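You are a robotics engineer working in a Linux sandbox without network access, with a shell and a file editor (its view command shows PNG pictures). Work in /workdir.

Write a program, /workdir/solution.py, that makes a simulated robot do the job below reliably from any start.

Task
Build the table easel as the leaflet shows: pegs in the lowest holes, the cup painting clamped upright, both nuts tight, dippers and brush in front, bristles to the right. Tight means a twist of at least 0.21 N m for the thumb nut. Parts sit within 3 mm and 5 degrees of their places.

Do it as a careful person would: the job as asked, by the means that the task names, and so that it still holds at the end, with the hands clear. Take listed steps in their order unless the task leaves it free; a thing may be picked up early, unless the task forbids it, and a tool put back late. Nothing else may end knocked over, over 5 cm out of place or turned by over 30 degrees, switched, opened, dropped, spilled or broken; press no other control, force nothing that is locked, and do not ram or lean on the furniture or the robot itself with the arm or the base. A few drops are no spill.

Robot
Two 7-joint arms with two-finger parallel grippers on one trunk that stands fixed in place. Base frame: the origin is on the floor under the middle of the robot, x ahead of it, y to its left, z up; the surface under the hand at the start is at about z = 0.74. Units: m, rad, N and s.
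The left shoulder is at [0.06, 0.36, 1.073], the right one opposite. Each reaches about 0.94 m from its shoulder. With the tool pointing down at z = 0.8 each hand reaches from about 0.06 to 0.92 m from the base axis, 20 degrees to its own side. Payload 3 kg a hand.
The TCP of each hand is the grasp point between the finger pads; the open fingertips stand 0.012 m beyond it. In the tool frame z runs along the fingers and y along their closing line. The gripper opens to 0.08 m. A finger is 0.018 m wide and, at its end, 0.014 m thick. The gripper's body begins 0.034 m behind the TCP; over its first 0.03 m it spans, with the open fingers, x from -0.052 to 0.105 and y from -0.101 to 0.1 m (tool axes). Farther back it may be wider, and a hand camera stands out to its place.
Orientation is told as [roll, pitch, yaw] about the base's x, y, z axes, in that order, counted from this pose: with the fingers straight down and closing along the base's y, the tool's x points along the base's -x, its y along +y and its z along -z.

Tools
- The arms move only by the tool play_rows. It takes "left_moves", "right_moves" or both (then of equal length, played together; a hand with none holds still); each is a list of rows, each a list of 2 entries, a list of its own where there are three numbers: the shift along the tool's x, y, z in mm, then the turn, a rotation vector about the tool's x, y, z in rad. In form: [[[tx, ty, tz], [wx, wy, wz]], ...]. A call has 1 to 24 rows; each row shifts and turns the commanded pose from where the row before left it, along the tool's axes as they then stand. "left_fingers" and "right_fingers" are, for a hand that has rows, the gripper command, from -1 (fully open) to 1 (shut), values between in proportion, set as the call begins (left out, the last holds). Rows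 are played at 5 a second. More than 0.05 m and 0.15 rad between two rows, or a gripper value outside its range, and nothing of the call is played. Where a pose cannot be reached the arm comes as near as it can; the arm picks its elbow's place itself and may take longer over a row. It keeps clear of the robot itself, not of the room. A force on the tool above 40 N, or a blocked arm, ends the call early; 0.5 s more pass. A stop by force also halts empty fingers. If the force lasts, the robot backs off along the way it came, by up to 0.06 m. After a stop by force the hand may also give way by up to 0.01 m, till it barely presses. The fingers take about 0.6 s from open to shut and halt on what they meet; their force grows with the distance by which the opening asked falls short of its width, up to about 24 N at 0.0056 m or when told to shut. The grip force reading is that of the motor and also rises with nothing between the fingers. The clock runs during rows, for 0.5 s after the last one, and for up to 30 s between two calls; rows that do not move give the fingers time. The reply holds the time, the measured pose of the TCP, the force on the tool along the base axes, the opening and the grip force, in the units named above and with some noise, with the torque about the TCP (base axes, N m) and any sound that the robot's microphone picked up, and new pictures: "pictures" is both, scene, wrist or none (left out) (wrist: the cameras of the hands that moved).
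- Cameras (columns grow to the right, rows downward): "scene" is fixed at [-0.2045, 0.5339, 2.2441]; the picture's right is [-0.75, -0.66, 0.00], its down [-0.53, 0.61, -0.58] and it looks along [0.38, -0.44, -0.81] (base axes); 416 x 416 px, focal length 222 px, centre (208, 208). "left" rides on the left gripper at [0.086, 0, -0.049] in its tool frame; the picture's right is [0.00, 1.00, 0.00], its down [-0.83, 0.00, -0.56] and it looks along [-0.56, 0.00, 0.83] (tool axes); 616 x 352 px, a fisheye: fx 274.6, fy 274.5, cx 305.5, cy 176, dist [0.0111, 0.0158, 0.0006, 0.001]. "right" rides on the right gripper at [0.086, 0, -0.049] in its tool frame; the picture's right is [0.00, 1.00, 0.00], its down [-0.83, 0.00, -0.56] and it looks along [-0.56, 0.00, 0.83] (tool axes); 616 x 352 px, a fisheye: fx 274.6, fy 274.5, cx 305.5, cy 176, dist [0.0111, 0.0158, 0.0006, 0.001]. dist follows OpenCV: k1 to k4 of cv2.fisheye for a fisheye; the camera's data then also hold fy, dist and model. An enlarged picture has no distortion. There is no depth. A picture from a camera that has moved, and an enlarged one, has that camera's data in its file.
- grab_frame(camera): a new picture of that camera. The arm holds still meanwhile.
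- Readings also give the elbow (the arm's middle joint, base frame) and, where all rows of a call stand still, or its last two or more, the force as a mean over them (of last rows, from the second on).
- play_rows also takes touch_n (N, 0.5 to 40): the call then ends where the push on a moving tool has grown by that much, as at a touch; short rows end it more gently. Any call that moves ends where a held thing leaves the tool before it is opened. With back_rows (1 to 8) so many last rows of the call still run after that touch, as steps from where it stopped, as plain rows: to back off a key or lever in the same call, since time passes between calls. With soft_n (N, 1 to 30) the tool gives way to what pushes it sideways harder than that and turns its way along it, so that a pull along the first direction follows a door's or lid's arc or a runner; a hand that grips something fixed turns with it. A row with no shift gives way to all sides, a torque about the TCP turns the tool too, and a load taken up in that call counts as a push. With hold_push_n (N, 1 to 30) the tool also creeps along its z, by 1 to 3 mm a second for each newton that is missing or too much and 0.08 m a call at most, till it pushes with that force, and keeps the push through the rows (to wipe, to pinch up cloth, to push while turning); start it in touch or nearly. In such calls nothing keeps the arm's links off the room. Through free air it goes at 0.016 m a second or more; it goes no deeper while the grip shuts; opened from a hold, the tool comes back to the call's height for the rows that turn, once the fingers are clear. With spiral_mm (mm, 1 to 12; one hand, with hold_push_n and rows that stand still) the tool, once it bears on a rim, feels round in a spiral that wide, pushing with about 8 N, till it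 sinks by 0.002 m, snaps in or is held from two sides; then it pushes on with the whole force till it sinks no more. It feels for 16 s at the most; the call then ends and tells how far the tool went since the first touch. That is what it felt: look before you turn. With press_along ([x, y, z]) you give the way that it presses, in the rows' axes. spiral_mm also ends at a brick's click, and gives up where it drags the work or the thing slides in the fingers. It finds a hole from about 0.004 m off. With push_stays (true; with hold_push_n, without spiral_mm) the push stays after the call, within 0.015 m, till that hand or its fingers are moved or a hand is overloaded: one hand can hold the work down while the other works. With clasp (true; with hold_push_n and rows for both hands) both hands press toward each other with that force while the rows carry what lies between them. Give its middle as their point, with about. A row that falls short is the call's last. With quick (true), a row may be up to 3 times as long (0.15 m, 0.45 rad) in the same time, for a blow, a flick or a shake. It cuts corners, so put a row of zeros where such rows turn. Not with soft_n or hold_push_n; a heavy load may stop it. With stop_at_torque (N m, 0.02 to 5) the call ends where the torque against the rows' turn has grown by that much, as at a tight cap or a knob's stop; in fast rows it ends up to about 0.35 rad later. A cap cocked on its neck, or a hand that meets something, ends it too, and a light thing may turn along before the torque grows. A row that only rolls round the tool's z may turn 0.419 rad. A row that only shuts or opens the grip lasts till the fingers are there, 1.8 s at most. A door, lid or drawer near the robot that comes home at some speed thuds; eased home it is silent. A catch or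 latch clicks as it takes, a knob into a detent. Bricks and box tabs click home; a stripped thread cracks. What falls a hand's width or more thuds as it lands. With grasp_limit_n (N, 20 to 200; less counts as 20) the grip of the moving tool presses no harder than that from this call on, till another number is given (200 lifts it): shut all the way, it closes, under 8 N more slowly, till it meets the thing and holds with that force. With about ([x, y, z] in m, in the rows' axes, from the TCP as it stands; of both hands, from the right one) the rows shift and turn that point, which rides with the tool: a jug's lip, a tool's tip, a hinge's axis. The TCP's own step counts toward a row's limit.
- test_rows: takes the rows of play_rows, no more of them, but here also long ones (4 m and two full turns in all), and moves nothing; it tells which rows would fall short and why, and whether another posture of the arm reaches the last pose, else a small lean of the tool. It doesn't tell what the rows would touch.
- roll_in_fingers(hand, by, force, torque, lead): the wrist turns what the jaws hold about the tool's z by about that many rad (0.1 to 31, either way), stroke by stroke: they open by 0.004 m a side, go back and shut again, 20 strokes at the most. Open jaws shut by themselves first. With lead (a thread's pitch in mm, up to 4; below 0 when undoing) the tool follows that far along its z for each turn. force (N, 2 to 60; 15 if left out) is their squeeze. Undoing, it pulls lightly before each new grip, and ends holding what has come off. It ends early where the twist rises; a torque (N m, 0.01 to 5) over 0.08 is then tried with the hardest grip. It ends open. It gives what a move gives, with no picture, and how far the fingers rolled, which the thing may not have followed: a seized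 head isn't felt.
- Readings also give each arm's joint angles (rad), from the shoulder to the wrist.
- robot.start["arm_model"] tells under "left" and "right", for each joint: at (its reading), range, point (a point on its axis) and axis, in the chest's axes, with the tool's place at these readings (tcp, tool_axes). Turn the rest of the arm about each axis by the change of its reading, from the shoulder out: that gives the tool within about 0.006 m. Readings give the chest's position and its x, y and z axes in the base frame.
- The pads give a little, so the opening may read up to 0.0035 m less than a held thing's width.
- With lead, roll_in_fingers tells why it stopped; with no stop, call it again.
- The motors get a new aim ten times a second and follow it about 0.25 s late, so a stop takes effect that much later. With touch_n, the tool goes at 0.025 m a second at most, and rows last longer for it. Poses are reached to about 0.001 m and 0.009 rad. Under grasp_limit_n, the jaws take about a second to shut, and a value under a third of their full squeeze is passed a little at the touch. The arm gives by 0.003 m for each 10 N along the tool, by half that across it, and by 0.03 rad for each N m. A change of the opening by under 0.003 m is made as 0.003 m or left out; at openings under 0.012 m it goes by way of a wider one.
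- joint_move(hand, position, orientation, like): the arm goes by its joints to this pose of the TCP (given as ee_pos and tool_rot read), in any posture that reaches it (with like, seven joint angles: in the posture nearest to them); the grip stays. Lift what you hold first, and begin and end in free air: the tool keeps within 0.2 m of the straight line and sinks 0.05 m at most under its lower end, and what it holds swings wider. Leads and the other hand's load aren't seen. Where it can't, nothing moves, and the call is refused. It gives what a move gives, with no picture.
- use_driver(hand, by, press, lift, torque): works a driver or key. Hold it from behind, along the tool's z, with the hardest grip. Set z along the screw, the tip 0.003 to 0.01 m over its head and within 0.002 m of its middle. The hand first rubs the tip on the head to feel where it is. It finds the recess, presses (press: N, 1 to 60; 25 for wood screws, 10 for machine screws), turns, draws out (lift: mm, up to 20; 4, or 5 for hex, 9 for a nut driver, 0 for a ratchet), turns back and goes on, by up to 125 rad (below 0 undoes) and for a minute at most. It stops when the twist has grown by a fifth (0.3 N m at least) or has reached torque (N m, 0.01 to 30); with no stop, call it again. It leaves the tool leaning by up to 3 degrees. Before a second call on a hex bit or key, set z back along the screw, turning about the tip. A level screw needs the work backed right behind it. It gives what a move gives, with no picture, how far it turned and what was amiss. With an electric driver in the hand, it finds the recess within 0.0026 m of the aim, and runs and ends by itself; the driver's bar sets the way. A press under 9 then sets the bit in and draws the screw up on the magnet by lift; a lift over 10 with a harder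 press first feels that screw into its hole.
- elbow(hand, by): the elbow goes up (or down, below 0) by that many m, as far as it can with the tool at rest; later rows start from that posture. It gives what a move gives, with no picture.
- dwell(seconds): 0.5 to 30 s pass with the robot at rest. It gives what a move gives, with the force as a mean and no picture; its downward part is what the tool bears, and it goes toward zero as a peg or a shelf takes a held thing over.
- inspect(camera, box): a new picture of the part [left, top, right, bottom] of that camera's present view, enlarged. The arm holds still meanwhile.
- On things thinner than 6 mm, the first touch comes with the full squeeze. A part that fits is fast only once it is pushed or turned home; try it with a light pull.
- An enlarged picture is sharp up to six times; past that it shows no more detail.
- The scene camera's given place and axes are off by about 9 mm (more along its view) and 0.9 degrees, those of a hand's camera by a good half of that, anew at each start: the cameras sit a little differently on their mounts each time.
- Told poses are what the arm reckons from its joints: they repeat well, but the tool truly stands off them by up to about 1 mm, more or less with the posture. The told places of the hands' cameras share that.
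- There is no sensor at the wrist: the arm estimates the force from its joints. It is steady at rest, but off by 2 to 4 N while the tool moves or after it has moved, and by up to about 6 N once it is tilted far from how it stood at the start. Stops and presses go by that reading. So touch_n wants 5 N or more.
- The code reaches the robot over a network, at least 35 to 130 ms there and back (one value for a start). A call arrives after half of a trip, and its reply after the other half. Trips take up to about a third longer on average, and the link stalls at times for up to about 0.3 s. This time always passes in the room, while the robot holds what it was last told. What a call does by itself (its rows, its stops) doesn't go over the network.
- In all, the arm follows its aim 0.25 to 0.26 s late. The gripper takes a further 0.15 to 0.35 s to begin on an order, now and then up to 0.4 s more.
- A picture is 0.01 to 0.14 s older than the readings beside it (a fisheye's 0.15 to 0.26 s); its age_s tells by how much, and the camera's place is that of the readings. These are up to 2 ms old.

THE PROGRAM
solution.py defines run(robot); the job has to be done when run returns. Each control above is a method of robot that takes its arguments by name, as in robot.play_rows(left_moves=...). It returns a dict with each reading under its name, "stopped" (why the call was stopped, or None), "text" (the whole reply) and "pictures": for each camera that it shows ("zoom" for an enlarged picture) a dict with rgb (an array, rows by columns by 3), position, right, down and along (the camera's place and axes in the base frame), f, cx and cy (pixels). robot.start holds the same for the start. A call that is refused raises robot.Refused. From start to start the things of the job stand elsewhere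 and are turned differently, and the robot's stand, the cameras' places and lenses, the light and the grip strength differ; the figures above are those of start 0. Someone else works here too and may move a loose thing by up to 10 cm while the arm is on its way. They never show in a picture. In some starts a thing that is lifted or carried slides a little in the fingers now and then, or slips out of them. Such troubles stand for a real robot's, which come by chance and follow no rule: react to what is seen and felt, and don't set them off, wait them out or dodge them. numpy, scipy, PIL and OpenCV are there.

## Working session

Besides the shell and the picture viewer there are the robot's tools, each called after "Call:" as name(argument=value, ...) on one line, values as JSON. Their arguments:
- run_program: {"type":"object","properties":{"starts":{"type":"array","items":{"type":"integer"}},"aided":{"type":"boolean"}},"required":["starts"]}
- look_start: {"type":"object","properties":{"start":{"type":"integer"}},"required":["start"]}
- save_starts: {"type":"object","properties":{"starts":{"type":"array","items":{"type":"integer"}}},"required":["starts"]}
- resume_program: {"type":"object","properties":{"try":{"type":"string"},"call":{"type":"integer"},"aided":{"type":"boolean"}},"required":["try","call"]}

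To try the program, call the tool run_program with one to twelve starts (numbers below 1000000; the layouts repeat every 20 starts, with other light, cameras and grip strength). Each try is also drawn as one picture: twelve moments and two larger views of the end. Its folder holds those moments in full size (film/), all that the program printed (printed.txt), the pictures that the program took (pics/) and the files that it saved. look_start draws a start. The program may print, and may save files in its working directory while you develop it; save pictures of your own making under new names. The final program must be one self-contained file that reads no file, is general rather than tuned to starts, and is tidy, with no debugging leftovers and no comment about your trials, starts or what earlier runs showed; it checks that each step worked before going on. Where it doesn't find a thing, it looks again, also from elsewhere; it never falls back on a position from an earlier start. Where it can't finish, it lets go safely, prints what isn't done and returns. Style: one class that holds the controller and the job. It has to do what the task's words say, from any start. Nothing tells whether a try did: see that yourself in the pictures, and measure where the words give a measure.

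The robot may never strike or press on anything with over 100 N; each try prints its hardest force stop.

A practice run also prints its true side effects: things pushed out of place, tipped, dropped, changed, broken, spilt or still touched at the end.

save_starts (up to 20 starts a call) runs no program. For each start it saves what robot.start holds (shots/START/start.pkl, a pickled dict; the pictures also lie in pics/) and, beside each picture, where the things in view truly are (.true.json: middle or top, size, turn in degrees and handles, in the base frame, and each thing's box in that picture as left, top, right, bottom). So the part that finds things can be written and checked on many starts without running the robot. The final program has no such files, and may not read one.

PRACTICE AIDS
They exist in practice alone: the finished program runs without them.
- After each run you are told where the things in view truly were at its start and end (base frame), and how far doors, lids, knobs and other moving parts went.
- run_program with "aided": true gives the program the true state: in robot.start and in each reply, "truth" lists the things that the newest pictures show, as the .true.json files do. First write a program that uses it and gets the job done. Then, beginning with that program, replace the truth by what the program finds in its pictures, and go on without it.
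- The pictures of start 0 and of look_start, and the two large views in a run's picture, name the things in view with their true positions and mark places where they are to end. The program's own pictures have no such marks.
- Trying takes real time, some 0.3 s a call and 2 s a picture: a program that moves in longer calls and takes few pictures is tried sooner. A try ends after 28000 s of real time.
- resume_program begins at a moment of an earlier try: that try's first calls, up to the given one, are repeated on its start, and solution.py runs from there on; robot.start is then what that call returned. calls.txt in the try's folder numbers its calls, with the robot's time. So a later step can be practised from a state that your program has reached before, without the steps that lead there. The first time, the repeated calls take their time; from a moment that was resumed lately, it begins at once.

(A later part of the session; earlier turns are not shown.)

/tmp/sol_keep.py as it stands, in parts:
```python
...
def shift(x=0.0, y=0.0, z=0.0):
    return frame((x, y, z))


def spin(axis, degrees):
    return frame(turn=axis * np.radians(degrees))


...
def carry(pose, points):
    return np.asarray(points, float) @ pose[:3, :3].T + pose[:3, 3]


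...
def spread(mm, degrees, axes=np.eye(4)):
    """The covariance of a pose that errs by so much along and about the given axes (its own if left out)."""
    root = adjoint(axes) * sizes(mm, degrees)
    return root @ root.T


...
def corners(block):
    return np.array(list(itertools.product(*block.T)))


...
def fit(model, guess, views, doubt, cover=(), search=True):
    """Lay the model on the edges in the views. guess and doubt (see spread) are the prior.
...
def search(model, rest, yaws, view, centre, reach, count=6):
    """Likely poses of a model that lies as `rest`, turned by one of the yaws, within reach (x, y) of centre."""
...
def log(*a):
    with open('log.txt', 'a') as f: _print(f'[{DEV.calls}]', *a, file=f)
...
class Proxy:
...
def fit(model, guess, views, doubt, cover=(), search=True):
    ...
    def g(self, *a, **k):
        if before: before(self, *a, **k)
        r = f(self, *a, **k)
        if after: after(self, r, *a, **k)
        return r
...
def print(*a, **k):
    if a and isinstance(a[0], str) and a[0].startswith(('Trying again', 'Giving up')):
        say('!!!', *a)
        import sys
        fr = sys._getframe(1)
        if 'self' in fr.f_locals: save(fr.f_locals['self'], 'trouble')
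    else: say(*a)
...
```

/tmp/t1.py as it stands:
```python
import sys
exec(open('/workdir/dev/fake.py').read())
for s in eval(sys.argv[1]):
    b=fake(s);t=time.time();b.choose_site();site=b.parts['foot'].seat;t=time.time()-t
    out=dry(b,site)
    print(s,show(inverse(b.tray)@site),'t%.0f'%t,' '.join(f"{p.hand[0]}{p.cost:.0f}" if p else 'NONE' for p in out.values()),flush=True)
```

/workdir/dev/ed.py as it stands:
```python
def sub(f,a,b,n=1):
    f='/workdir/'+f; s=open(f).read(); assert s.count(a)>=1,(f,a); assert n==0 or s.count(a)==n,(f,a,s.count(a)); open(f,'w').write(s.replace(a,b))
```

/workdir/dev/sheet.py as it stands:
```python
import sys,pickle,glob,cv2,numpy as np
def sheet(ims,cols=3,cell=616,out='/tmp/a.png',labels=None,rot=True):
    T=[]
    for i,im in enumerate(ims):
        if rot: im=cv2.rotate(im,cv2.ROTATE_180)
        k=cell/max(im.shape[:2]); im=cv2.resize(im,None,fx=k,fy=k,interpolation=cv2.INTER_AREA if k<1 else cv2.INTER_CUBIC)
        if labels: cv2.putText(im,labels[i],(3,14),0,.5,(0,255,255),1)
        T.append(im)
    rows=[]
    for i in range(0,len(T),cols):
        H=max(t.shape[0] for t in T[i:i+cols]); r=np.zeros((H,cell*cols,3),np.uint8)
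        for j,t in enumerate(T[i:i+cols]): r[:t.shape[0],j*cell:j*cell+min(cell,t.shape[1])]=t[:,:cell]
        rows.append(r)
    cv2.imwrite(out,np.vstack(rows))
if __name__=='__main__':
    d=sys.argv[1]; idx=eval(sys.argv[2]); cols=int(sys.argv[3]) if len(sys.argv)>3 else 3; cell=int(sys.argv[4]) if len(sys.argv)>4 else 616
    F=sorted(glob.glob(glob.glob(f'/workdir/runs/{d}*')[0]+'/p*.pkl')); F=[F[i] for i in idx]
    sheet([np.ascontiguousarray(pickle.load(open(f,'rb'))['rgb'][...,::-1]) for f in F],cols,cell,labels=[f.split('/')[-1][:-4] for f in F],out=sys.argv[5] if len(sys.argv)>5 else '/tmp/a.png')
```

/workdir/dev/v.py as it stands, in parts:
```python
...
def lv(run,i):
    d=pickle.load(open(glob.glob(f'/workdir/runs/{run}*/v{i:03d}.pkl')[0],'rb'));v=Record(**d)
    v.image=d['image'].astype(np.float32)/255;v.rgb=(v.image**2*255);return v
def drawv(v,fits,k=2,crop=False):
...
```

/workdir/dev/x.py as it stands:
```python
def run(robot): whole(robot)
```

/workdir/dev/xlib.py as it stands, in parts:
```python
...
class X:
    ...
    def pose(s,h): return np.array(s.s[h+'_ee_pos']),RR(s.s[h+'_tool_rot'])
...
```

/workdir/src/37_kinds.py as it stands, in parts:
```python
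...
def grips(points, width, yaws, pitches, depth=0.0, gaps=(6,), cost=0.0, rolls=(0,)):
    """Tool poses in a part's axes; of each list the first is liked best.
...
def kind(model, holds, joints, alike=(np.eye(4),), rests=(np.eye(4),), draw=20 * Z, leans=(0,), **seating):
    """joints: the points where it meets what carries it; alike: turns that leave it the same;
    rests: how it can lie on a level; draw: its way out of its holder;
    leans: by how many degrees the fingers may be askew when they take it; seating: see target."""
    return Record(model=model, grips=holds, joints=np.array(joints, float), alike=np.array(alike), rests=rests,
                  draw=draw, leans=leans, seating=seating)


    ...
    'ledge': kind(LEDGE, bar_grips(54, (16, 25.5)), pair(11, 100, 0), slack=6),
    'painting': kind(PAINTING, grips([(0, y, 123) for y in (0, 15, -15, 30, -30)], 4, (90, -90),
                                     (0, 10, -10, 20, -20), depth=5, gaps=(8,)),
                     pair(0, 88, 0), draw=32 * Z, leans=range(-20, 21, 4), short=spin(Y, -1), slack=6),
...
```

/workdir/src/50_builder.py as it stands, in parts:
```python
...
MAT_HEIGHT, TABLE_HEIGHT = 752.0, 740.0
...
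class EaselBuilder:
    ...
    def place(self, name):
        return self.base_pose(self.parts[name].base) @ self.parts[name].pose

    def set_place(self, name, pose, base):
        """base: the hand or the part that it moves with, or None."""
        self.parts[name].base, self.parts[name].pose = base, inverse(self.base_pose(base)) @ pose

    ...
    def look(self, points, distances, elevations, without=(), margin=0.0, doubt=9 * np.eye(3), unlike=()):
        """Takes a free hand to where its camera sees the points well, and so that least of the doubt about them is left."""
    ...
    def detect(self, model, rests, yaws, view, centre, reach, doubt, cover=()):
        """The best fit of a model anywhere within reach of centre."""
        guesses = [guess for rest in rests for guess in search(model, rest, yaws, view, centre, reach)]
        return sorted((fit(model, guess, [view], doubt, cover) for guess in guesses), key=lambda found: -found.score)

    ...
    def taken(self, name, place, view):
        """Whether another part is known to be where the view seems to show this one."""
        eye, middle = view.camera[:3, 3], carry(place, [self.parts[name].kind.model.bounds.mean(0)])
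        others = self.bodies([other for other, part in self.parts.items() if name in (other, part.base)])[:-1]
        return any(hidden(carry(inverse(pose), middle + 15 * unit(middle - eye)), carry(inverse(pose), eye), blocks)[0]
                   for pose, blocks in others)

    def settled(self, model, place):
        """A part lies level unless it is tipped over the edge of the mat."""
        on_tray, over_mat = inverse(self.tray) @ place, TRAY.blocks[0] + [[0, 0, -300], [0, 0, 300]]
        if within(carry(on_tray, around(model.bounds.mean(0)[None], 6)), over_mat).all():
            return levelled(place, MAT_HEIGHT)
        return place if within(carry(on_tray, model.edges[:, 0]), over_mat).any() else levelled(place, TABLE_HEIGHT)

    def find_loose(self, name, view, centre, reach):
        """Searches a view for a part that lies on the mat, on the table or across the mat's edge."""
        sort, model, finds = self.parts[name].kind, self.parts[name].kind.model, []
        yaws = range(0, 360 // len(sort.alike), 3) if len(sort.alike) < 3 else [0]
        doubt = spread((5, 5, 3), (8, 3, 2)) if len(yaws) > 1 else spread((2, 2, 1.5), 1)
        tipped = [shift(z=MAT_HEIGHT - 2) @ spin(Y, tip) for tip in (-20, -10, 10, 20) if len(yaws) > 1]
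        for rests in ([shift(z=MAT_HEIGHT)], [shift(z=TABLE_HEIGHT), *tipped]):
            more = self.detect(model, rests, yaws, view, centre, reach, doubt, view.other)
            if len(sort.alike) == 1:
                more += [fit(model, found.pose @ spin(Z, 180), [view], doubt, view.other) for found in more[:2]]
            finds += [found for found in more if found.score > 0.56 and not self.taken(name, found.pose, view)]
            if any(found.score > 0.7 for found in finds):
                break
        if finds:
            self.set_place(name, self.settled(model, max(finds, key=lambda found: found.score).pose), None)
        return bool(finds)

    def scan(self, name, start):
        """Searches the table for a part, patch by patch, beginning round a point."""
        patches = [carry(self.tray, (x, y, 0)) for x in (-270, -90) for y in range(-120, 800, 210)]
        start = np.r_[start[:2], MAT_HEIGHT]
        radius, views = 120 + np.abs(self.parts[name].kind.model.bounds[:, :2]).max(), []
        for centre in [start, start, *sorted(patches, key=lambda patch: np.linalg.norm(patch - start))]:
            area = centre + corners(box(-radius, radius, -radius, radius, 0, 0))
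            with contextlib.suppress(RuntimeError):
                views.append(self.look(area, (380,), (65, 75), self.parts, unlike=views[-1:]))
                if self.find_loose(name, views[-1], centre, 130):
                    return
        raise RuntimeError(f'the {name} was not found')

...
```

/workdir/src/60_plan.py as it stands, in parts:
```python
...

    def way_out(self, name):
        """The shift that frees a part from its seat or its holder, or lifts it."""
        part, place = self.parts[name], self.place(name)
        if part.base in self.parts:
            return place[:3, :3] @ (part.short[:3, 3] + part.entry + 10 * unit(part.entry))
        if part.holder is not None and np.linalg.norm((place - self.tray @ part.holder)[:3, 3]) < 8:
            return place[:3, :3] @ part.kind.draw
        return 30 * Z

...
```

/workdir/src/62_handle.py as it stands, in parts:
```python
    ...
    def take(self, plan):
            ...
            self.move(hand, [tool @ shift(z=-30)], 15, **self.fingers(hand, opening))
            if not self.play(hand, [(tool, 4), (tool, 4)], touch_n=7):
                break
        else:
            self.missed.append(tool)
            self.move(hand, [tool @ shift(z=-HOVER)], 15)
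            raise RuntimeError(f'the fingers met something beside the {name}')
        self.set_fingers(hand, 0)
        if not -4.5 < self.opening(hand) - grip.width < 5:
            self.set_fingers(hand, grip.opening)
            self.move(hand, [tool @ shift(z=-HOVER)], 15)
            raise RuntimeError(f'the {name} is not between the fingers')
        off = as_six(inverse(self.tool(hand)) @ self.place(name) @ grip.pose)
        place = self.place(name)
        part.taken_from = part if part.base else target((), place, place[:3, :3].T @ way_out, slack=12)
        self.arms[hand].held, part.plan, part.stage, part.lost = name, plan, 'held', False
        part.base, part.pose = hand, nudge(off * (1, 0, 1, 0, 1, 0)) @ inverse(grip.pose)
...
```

View /tmp/a.png

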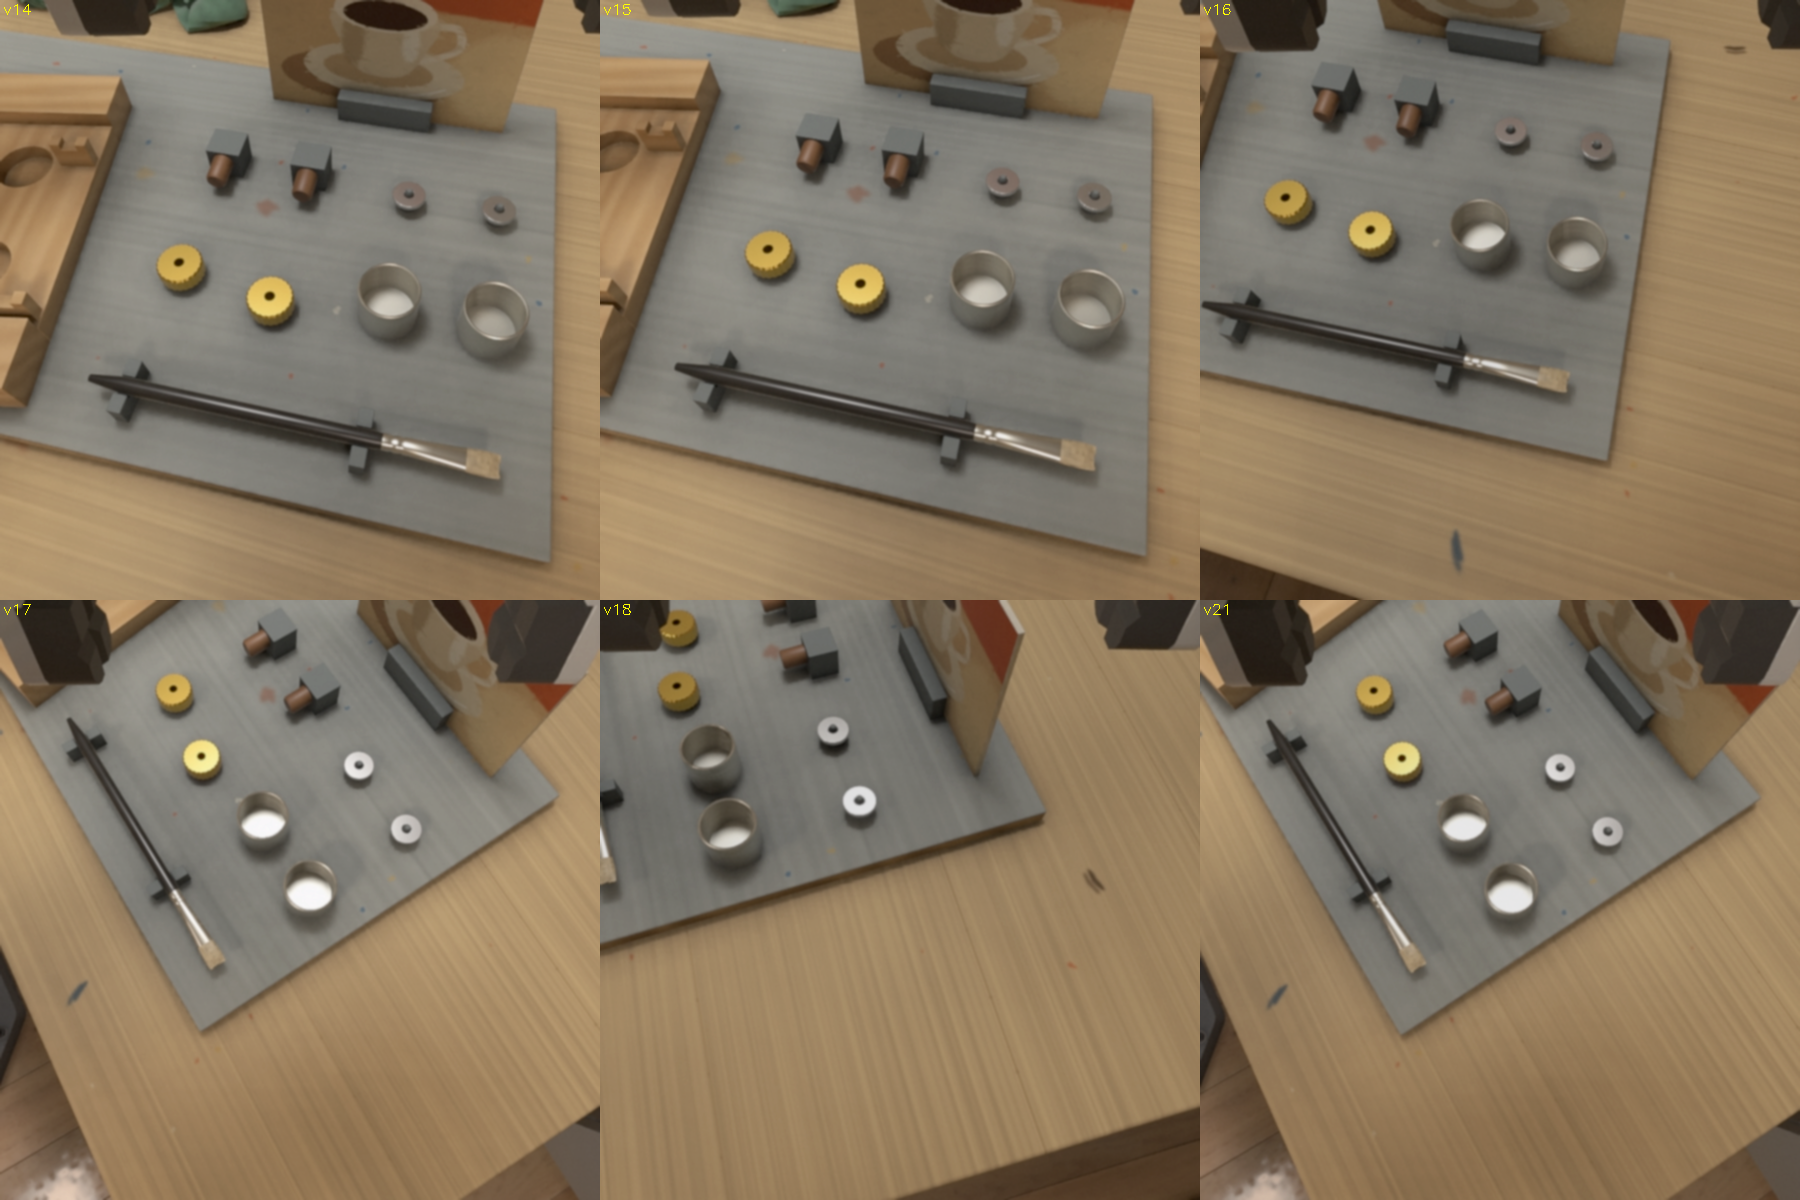

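```bash
cd /workdir && cat dev/off.py; cat > /tmp/t7.py <<'E'
import sys
sys.argv=['x']
exec(open('/workdir/dev/v.py').read())
ims=[]
for i in (15,16,17,18,20,21):
    v=lv('041_start114',i);F=sorted([f for f in v.fits if f['name']=='DIPPER'],key=lambda f:-f['score'])
    G=[]
    for f in F:
        if all(np.linalg.norm((f['pose']-g['pose'])[:2,3])>20 for g in G) and len(G)<2:G.append(f)
    print(i,v.by,v.image.shape,v.f,[(round(f['share'],2),round(f['score'],2)) for f in G])
    ims.append(drawv(v,G,4,True))
sheet(ims,3,600)
E
python3 /tmp/t7.py
```

```text
"""offline helpers on top of the source parts"""
import glob,pickle,sys,json
for f in sorted(glob.glob('/workdir/src/[123]*.py')): exec(compile(open(f).read(),f,'exec'))
sys.path.insert(0,'/workdir/dev')
from sheet import sheet
np.set_printoptions(precision=2,suppress=True,linewidth=200)
K6=np.array([1,1,1,1000,1000,1000])
def mkview(p,fix=np.eye(4)):
    told=frame(np.array(p['position'])*1000,Rotation.from_matrix(np.c_[p['right'],p['down'],p['along']]).as_matrix())
    tool=frame(p['tcp']*1000,p['R']);w=p['width']*500
    im=cv2.GaussianBlur(np.sqrt(p['rgb'].astype(np.float32)/255),(0,0),.7)
    return Record(image=im,rgb=p['rgb'],told=told,camera=told@fix,f=p['f'],centre=np.array([p['cx'],p['cy']])-.5,dist=p.get('dist'),tool=tool,grain=0.015,raw=p,
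        hand=(tool,np.array([box(-16,16,s*(w-6),s*(w+32),-40,18) for s in(-1,1)])))
def loadv(run,i,fix=np.eye(4)):
    return mkview(pickle.load(open(glob.glob(f'/workdir/runs/{run}*/p{i:03d}_*.pkl')[0],'rb')),fix)
def draw(v,items,k=2,crop=False,cover=()):
    im=cv2.resize(np.ascontiguousarray(((v.rgb[...,::-1]/255)**.75*255).astype(np.uint8)),None,fx=k,fy=k,interpolation=cv2.INTER_CUBIC);A=[]
    for m,T in items:
        u,n,_,_=outline(m,T,v,cover)
        if not len(u): continue
        s,o=edge_profile(v,u,n,5);s=widened(s,o,.8)[0][:,10];A.append(u)
        for a,b in zip(u,s): cv2.circle(im,tuple(np.round((a+.5)*k-.5).astype(int)),1,(0,255,0) if b>.4 else (0,0,255),-1)
    if crop and A:
        A=np.vstack(A)*k;lo=np.maximum(A.min(0)-40,0).astype(int);hi=(A.max(0)+40).astype(int);im=im[lo[1]:hi[1],lo[0]:hi[0]]
    return np.ascontiguousarray(im)
def show(T): return f"{T[:3,3]} {Rotation.from_matrix(T[:3,:3]).as_euler('xyz',degrees=True)}"
def shot(s,h):
    st=pickle.load(open(f'/workdir/shots/{s}/start.pkl','rb'));p=dict(st['pictures'][h])
    p['tcp']=np.array(st[h+'_ee_pos']);p['R']=Rotation.from_euler('xyz',st[h+'_tool_rot']).as_matrix()@np.diag([-1.,1,-1]);p['width']=.08
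    return mkview(p)
def truth(s):
    out={}
    for h in('scene','left','right'):
        for t in json.load(open(f'/workdir/shots/{s}/pics/000_{h}.true.json'))['things']: out[(t['name'],tuple(t['centre']))]=t
    return list(out.values())
15 right (616, 616, 3) 609.1 [(np.float32(0.59), np.float64(0.55)), (np.float32(0.57), np.float64(0.54))]
16 right (616, 616, 3) 621.1 [(np.float32(0.5), np.float64(0.48)), (np.float32(0.49), np.float64(0.48))]
17 right (616, 616, 3) 541.7 [(np.float32(0.53), np.float64(0.52)), (np.float32(0.45), np.float64(0.4))]
18 right (616, 616, 3) 612.9 [(np.float32(0.5), np.float64(0.48)), (np.float32(0.49), np.float64(0.48))]
20 right (616, 616, 3) 540.4 [(np.float32(0.67), np.float64(0.63)), (np.float32(0.37), np.float64(0.35))]
21 right (616, 616, 3) 545.1 [(np.float32(0.48), np.float64(0.47)), (np.float32(0.45), np.float64(0.42))]
```

View /tmp/a.png

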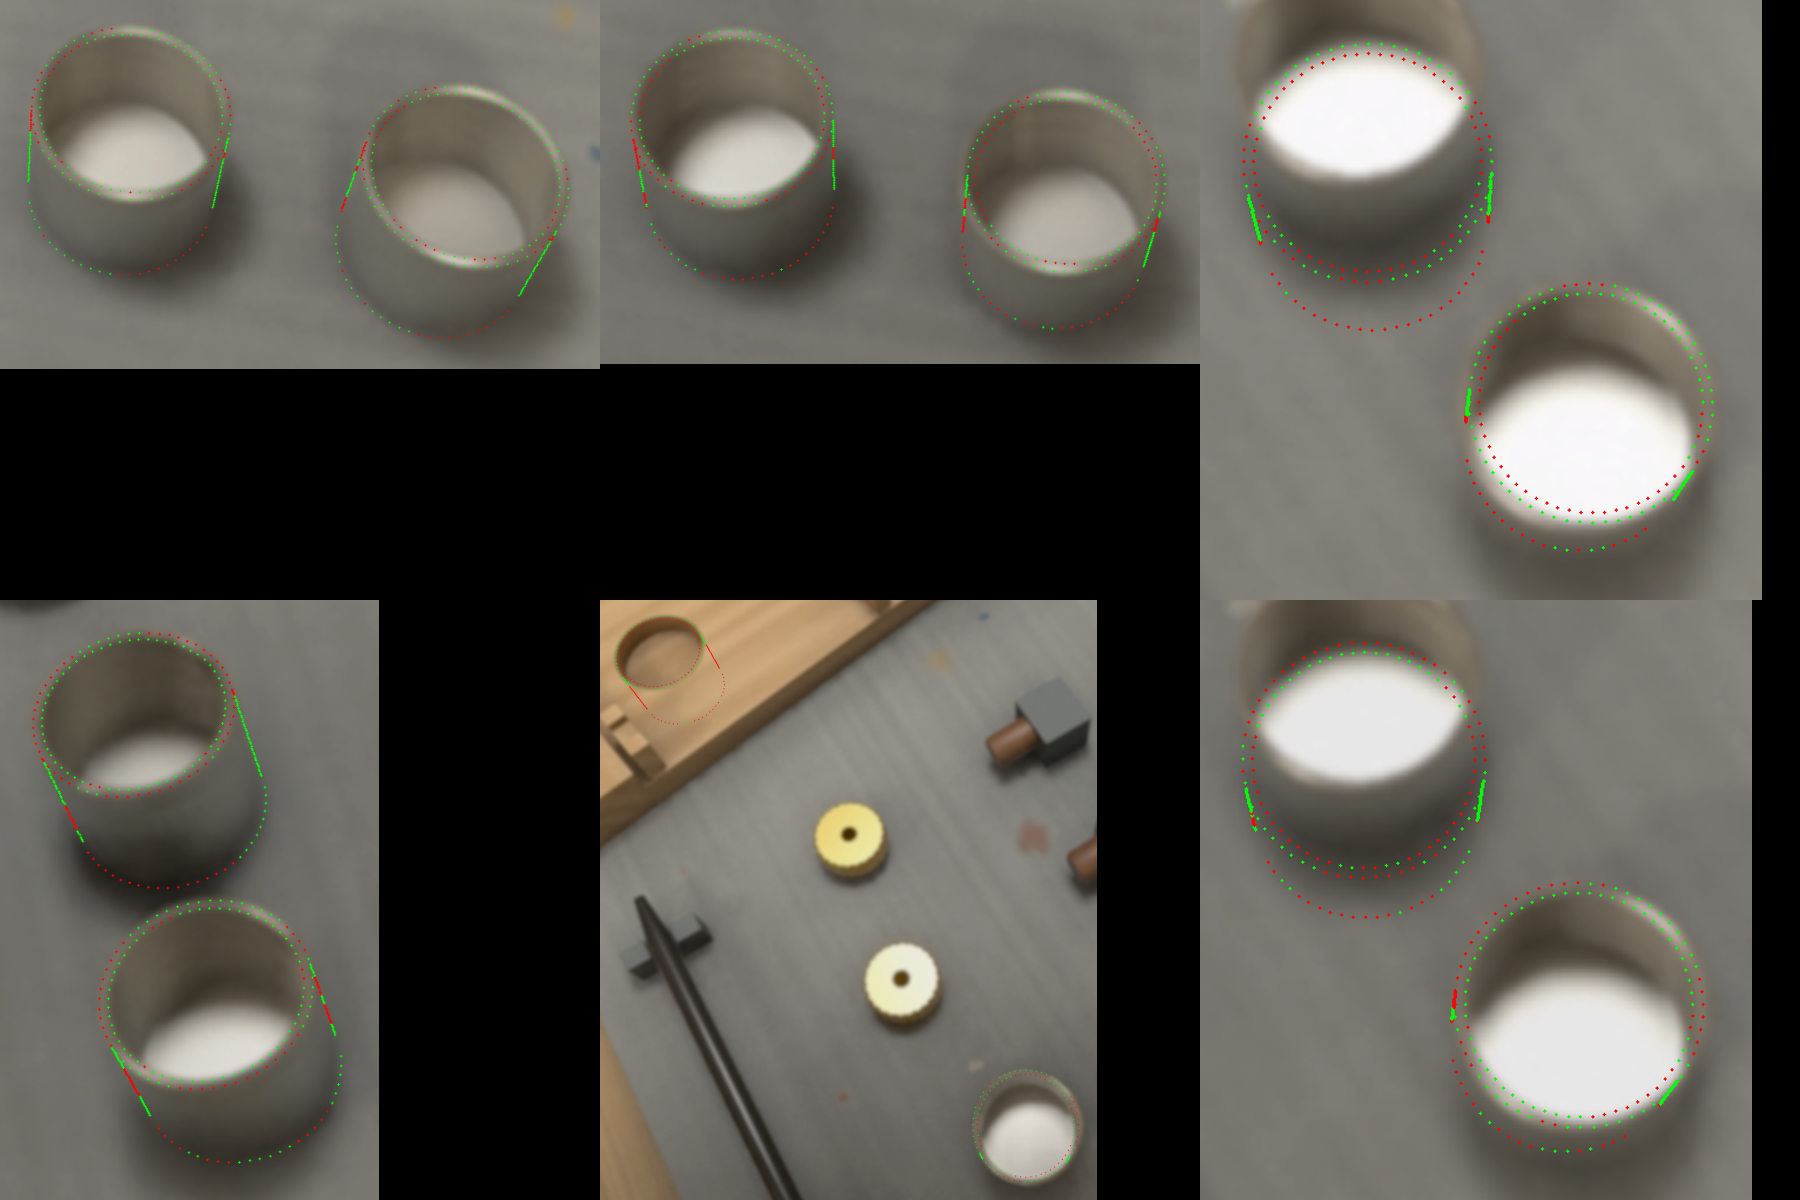

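```bash
cd /workdir && cat > /tmp/t8.py <<'E'
import glob,re,collections,sys,numpy as np
S=collections.defaultdict(list);D=collections.defaultdict(list)
for d in sorted(glob.glob(f'/workdir/runs/{sys.argv[1]}_*')):
    f=d+'/log.txt'
    try: L=open(f).read().split('\n')
    except: L=open(d+'/printed.txt').read().split('\n')
    on=False;last=None
    for l in L:
        if 'STATE survey' in l: on=True
        m=re.search(r'fit v(\d+) (\w+) share ([\d.]+) score ([\d.]+)',l)
        if m and on: S[m[2]].append((float(m[3]),d[-2:],m[1]))
        m=re.search(r'detect \[([\d. ]+)\]',l)
        if m: last=[float(x) for x in m[1].split()]
        m=re.search(r'found ([a-z ]+) (\[|NOT)',l)
        if m: D[m[1].split()[-1]].append((last[0] if 'left' not in m[1] else last[1],m[2]=='NOT'))
for k,v in S.items():
    a=np.array([x[0] for x in v]);print(k,len(a),np.percentile(a,[5,10,25,50,90]).round(2),[x for x in sorted(v) if x[0]<.58][:14])
for k,v in D.items(): print(k,' '.join(f"{a:.2f}{'!' if n else ''}" for a,n in sorted(v)))
E
python3 /tmp/t8.py 040; python3 /tmp/t8.py 041 | tail -6
```

```text
FOOT 200 [0.71 0.76 0.79 0.85 0.92] [(0.24, '42', '23'), (0.32, '42', '24'), (0.45, '42', '22'), (0.53, '44', '99'), (0.55, '58', '96'), (0.56, '57', '93')]
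UPRIGHT 637 [0.49 0.59 0.68 0.75 0.87] [(0.0, '42', '60'), (0.0, '44', '63'), (0.0, '44', '82'), (0.0, '46', '40'), (0.0, '46', '56'), (0.0, '46', '75'), (0.0, '47', '57'), (0.0, '47', '59'), (0.0, '48', '34'), (0.0, '48', '56'), (0.0, '48', '73'), (0.0, '50', '60'), (0.0, '50', '61'), (0.0, '54', '75')]
PEG 121 [0.74 0.77 0.81 0.85 0.94] [(0.0, '46', '30'), (0.0, '54', '35')]
DIPPER 77 [0.65 0.68 0.71 0.75 0.83] [(0.11, '55', '88'), (0.21, '54', '82')]
LEDGE 145 [0.67 0.68 0.72 0.77 0.88] []
PAINTING 103 [0.7  0.72 0.78 0.85 0.95] [(0.51, '54', '43')]
CLAMP 63 [0.75 0.78 0.81 0.84 0.94] [(0.13, '57', '46'), (0.57, '57', '47')]
RAIL 57 [0.78 0.8  0.83 0.86 0.92] [(0.24, '52', '55')]
WASHER 105 [0.73 0.74 0.81 0.85 0.91] [(0.0, '50', '67'), (0.0, '50', '68'), (0.0, '50', '69'), (0.0, '50', '70'), (0.45, '57', '62')]
NUT 110 [0.71 0.75 0.78 0.82 0.92] []
BRUSH 44 [0.56 0.6  0.66 0.74 0.82] [(0.52, '48', '91'), (0.52, '55', '96'), (0.55, '44', '99')]
foot 0.72 0.76 0.76 0.76 0.79 0.80 0.81 0.81 0.83 0.84 0.84 0.87
nut 0.81 0.83 0.84 0.85 0.85 0.86 0.86 0.87 0.87 0.88 0.89 0.89 0.89 0.89 0.89 0.90 0.90 0.90 0.90 0.91 0.91 0.92 0.92 0.93
dipper 0.27 0.37 0.38! 0.39! 0.43! 0.46! 0.49 0.50! 0.50! 0.52 0.52 0.53 0.53 0.54 0.55 0.55 0.56 0.57 0.57 0.57 0.59 0.59 0.60 0.60 0.61 0.61 0.62 0.64 0.70 0.73 0.73 0.74
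ledge 0.70 0.70 0.71 0.76 0.76 0.78 0.78 0.79 0.80 0.80 0.82 0.82
clamp 0.72 0.76 0.78 0.80 0.81 0.81 0.82 0.83 0.84 0.85 0.85 0.86 0.88
rail 0.73 0.81 0.84 0.85 0.86 0.88 0.89 0.90 0.90 0.91 0.91 0.93 0.97
washer 0.24! 0.35! 0.36! 0.36! 0.37! 0.39! 0.41! 0.48! 0.70
foot 0.73 0.74 0.76 0.76 0.77 0.77 0.80 0.80 0.80 0.81
nut 0.76 0.79 0.82 0.83 0.83 0.85 0.86 0.87 0.88 0.88 0.89 0.89 0.89 0.90 0.90 0.90 0.90 0.91 0.91 0.92 0.92 0.93
dipper 0.25! 0.26! 0.29! 0.30! 0.30! 0.32! 0.34! 0.35 0.37! 0.38! 0.38! 0.39! 0.41! 0.41! 0.42! 0.42! 0.44! 0.45! 0.46! 0.48! 0.50! 0.51! 0.51! 0.52 0.52! 0.54 0.54 0.54! 0.55 0.55 0.55 0.55 0.55 0.55! 0.56 0.56 0.57 0.57 0.57 0.58 0.59 0.60 0.60 0.60 0.60 0.63
ledge 0.74 0.76 0.76 0.76 0.80 0.81 0.81 0.83 0.83 0.84
clamp 0.73 0.74 0.77 0.79 0.79 0.80 0.80 0.83 0.83 0.86
rail 0.82 0.84 0.84 0.84 0.85 0.86 0.86 0.88 0.91 0.93
```

```bash
cd /workdir && cat > /tmp/t7.py <<'E'
import sys
sys.argv=['x']
exec(open('/workdir/dev/v.py').read())
ims=[]
for r,i in (('48',91),('55',96),('44',99),('44',98)):
    v=lv('040_start'+r,i);F=[f for f in v.fits if f['name']=='BRUSH']
    print(i,v.by,v.image.shape,v.f,[(round(f['share'],2),round(f['score'],2)) for f in F])
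    ims.append(drawv(v,F,3,True))
sheet(ims,2,900)
E
python3 /tmp/t7.py; grep -h -E 'BRUSH|TAKE brush|PUT brush' runs/040_start{48,55,44}/*.txt | cut -c1-150
```

```text
91 left (614, 614, 3) 810.2558877115198 [(np.float32(0.52), np.float64(0.49))]
96 right (616, 616, 3) 757.0 [(np.float32(0.52), np.float64(0.5))]
99 right (616, 616, 3) 782.3 [(np.float32(0.55), np.float64(0.53))]
98 right (503, 503, 3) 798.8518315043516 [(np.float32(0.72), np.float64(0.69))]
[464] TAKE brush right 11.9 [ 635.58 -249.44  774.89] [-24.    -0.    90.14] opening 19
[466]    fit v89 BRUSH share 0.77 score 0.63 n 168 change [ 0.32  2.84 -1.65  1.17  0.04  0.53]
[470] PUT brush
[475]    fit v90 BRUSH share 0.80 score 0.74 n 122 change [-0.57 -4.81 -1.07 -1.62  0.02  0.45]
[478]    fit v91 BRUSH share 0.52 score 0.49 n 74 change [ 0.46 -0.7   1.46  0.02 -0.01  0.23]
[481]    fit v92 BRUSH share 0.77 score 0.61 n 134 change [-0.89 -1.27 -1.11 -0.    0.07  0.2 ]
[484]    fit v93 BRUSH share 0.60 score 0.60 n 97 change [ 0.44 -2.43 -3.17 -0.32  0.   -0.09]
[495]    fit v94 BRUSH share 0.77 score 0.74 n 178 change [-0.54  1.68 -0.28  0.73  0.23  0.13]
[477] TAKE brush left 9.0 [ 618.74 -226.42  774.89] [ 24.    -0.   -92.79] opening 19
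[480]    fit v94 BRUSH share 0.84 score 0.76 n 173 change [ 1.49 -5.58 -3.6  -0.73  0.12 -0.59]
[484] PUT brush
[490]    fit v95 BRUSH share 0.77 score 0.73 n 110 change [-0.44  3.24  0.56  0.99  0.01  0.42]
[494]    fit v96 BRUSH share 0.52 score 0.50 n 58 change [ 1.65  0.63  0.56  0.01 -0.    0.19]
[498]    fit v97 BRUSH share 0.69 score 0.63 n 98 change [ 1.27  1.99 -1.09 -0.03  0.13 -0.14]
[501]    fit v98 BRUSH share 0.69 score 0.68 n 90 change [ 0.13  1.19  0.19  0.17 -0.01  0.08]
[512]    fit v99 BRUSH share 0.77 score 0.75 n 176 change [-0.32  2.28 -0.73  0.73  0.93  0.3 ]
[481] TAKE brush left 9.2 [ 615.89 -228.98  774.89] [ 24.    -0.   -92.06] opening 19
[484]    fit v97 BRUSH share 0.85 score 0.75 n 173 change [ 2.16 -4.45 -4.44 -0.64  0.1  -0.03]
[488] PUT brush
[494]    fit v98 BRUSH share 0.72 score 0.69 n 108 change [ 1.27  4.88 -2.63  1.36  0.08  0.32]
[498]    fit v99 BRUSH share 0.55 score 0.53 n 90 change [ 0.11 -0.47 -2.09 -0.55  0.   -0.19]
[502]    fit v100 BRUSH share 0.64 score 0.58 n 108 change [ 0.41 -1.27  0.49 -0.02  0.09  0.09]
[505]    fit v101 BRUSH share 0.60 score 0.58 n 93 change [ 1.7   0.32  1.13  0.29 -0.01 -0.55]
[514]    fit v102 BRUSH share 0.74 score 0.72 n 159 change [ 0.4   4.24 -1.1   0.93  0.49  0.67]
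```

View /tmp/a.png

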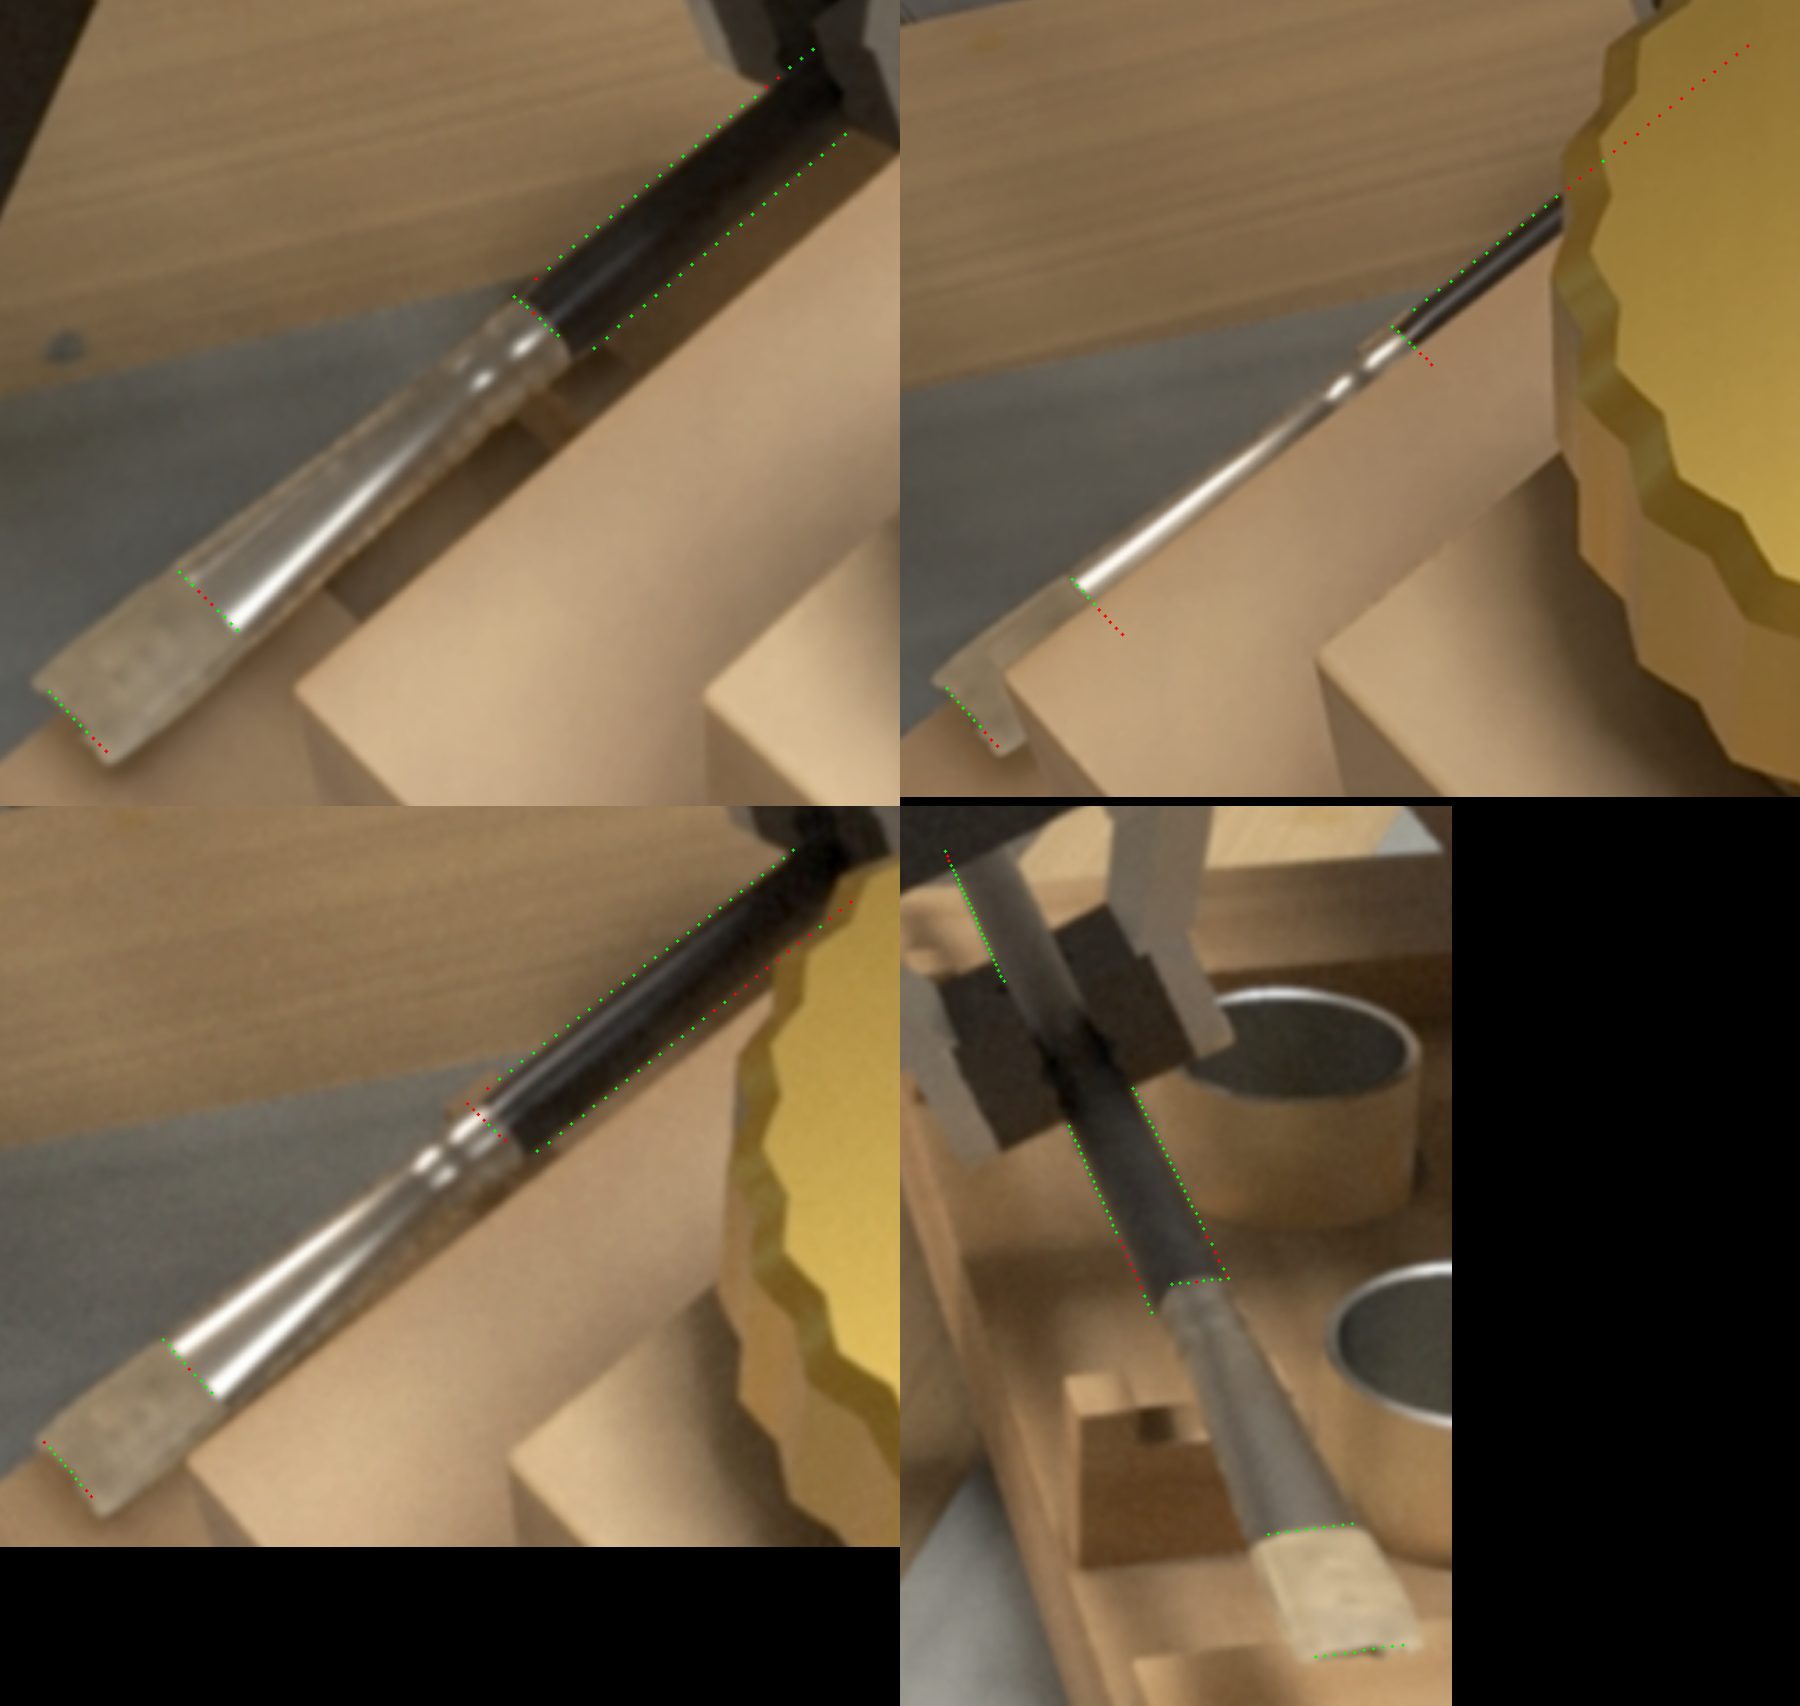

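```bash
cd /workdir && python3 - <<'E'
exec(open('/workdir/dev/ed.py').read())
sub('src/37_kinds.py',"""grips([(0, y, 123) for y in (0, 15, -15, 30, -30)], 4, (90, -90),
                                     (0, 10, -10, 20, -20), depth=5, gaps=(8,)),""","""grips([(0, y, 111) for y in (0, 15, -15, 30, -30)], 4, (90, -90),
                                     (0, 10, -10, 20, -20), depth=2, gaps=(12,)),""")
sub('src/62_handle.py',"grip.width < 5:","grip.width < 7:")
sub('src/60_plan.py',"if part.holder is not None and np.linalg.norm((place - self.tray @ part.holder)[:3, 3]) < 8:","if self.in_holder(name):")
sub('src/60_plan.py',"""    def way_out(self, name):""","""    def in_holder(self, name):
        part = self.parts[name]
        return part.holder is not None and np.linalg.norm((self.place(name) - self.tray @ part.holder)[:2, 3]) < 30

    def way_out(self, name):""")
s=open('/workdir/src/50_builder.py').read()
a=s.index("    def find_loose(");b=s.index("    def scan(")
s=s[:a]+'''    def likeliest(self, name, view, centre, reach):
        """The best fit in a view of a part that lies on the mat, on the table or across the mat's edge."""
        sort, model, finds = self.parts[name].kind, self.parts[name].kind.model, [Record(score=0.0)]
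        yaws = range(0, 360 // len(sort.alike), 3) if len(sort.alike) < 3 else [0]
        doubt = spread((5, 5, 3), (8, 3, 2)) if len(yaws) > 1 else spread((2, 2, 1.5), 1)
        tipped = [shift(z=MAT_HEIGHT - 2) @ spin(Y, tip) for tip in (-20, -10, 10, 20) if len(yaws) > 1]
        for rests in ([shift(z=MAT_HEIGHT)], [shift(z=TABLE_HEIGHT), *tipped]):
            more = self.detect(model, rests, yaws, view, centre, reach, doubt, view.other)
            if len(sort.alike) == 1:
                more += [fit(model, found.pose @ spin(Z, 180), [view], doubt, view.other) for found in more[:2]]
            finds += [found for found in more if not self.taken(name, found.pose, view)]
            if any(found.score > 0.7 for found in finds):
                break
        return max(finds, key=lambda found: found.score)

    def find_loose(self, name, view, centre, reach):
        """Searches a view for a part; a doubtful find gets a closer look."""
        model, found = self.parts[name].kind.model, self.likeliest(name, view, centre, reach)
        if 0.42 < found.score < 0.66:
            view = self.look(carry(found.pose, corners(model.bounds)), (240, 320), (50, 65), [name], 30)
            found = self.likeliest(name, view, found.pose[:3, 3], 30)
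        if found.score > 0.55:
            self.set_place(name, self.settled(model, found.pose), None)
        return found.score > 0.55

'''+s[b:]
open('/workdir/src/50_builder.py','w').write(s)
E
grep -n "def seek" -A 18 src/50_builder.py; dev/build.sh x.py; timeout 560 python3 /tmp/t1.py 'range(0,6)'
```

```text
446:    def seek(self, name):
447-        """Finds a part again: at its seat or in its holder if it was last known near them, or else on the table."""
448-        part, last = self.parts[name], self.place(name)
449-
450-        def near(place):
451-            return np.linalg.norm((last - place)[:2, 3]) < 40
452-
453-        if part.on and part.plan and near(self.seat(part)) and self.find_at(name, self.seat(part), spread(5, 3)):
454-            self.set_place(name, self.place(name), 'foot')
455-            part.stage = 'set' if self.offset(name) < 3 + np.linalg.norm(part.short[:3, 3]) else 'loose'
456-        else:
457-            holder = None if part.holder is None else self.tray @ part.holder
458-            if holder is None or not near(holder) or not self.find_at(name, holder, spread(4, 4)):
459-                self.scan(name, last[:3, 3])
460-            part.stage = part.stage if name == 'foot' else 'loose'
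461-        part.lost = False
462-
463-    def find_all(self, names, view, reach):
464-        for name in names:
0 [-215.  290.    0.] [ 0.  0. 30.] t18 l0 l10 l2 r14 r13 l9 r16 l3 l2 r4 r10 r2 r4 r2 r0 l10
1 [-215.  310.    0.] [ 0.  0. 30.] t22 r1 l9 l2 r15 r14 l12 r9 l3 l6 r2 r2 r2 r2 r0 r0 r14
2 [-215.  310.    0.] [ 0.  0. 30.] t14 r4 l10 l3 r15 r20 r22 r15 l6 l5 r1 r0 r1 r0 r1 r0 r14
3 [-215.  310.    0.] [ 0.  0. 30.] t24 r1 l10 l2 r15 r14 l10 r14 l3 l3 r2 r2 r2 r2 r0 r2 r13
4 [-215.  290.    0.] [ 0.  0. 30.] t22 l0 l10 l2 r15 r14 l9 r10 l3 l2 r2 r2 r2 r2 r2 r2 l12
5 [-215.  290.    0.] [ 0.  0. 30.] t18 l1 l10 l2 r17 r13 l9 r16 l3 l3 r4 r8 r2 r4 r1 r0 l10
```

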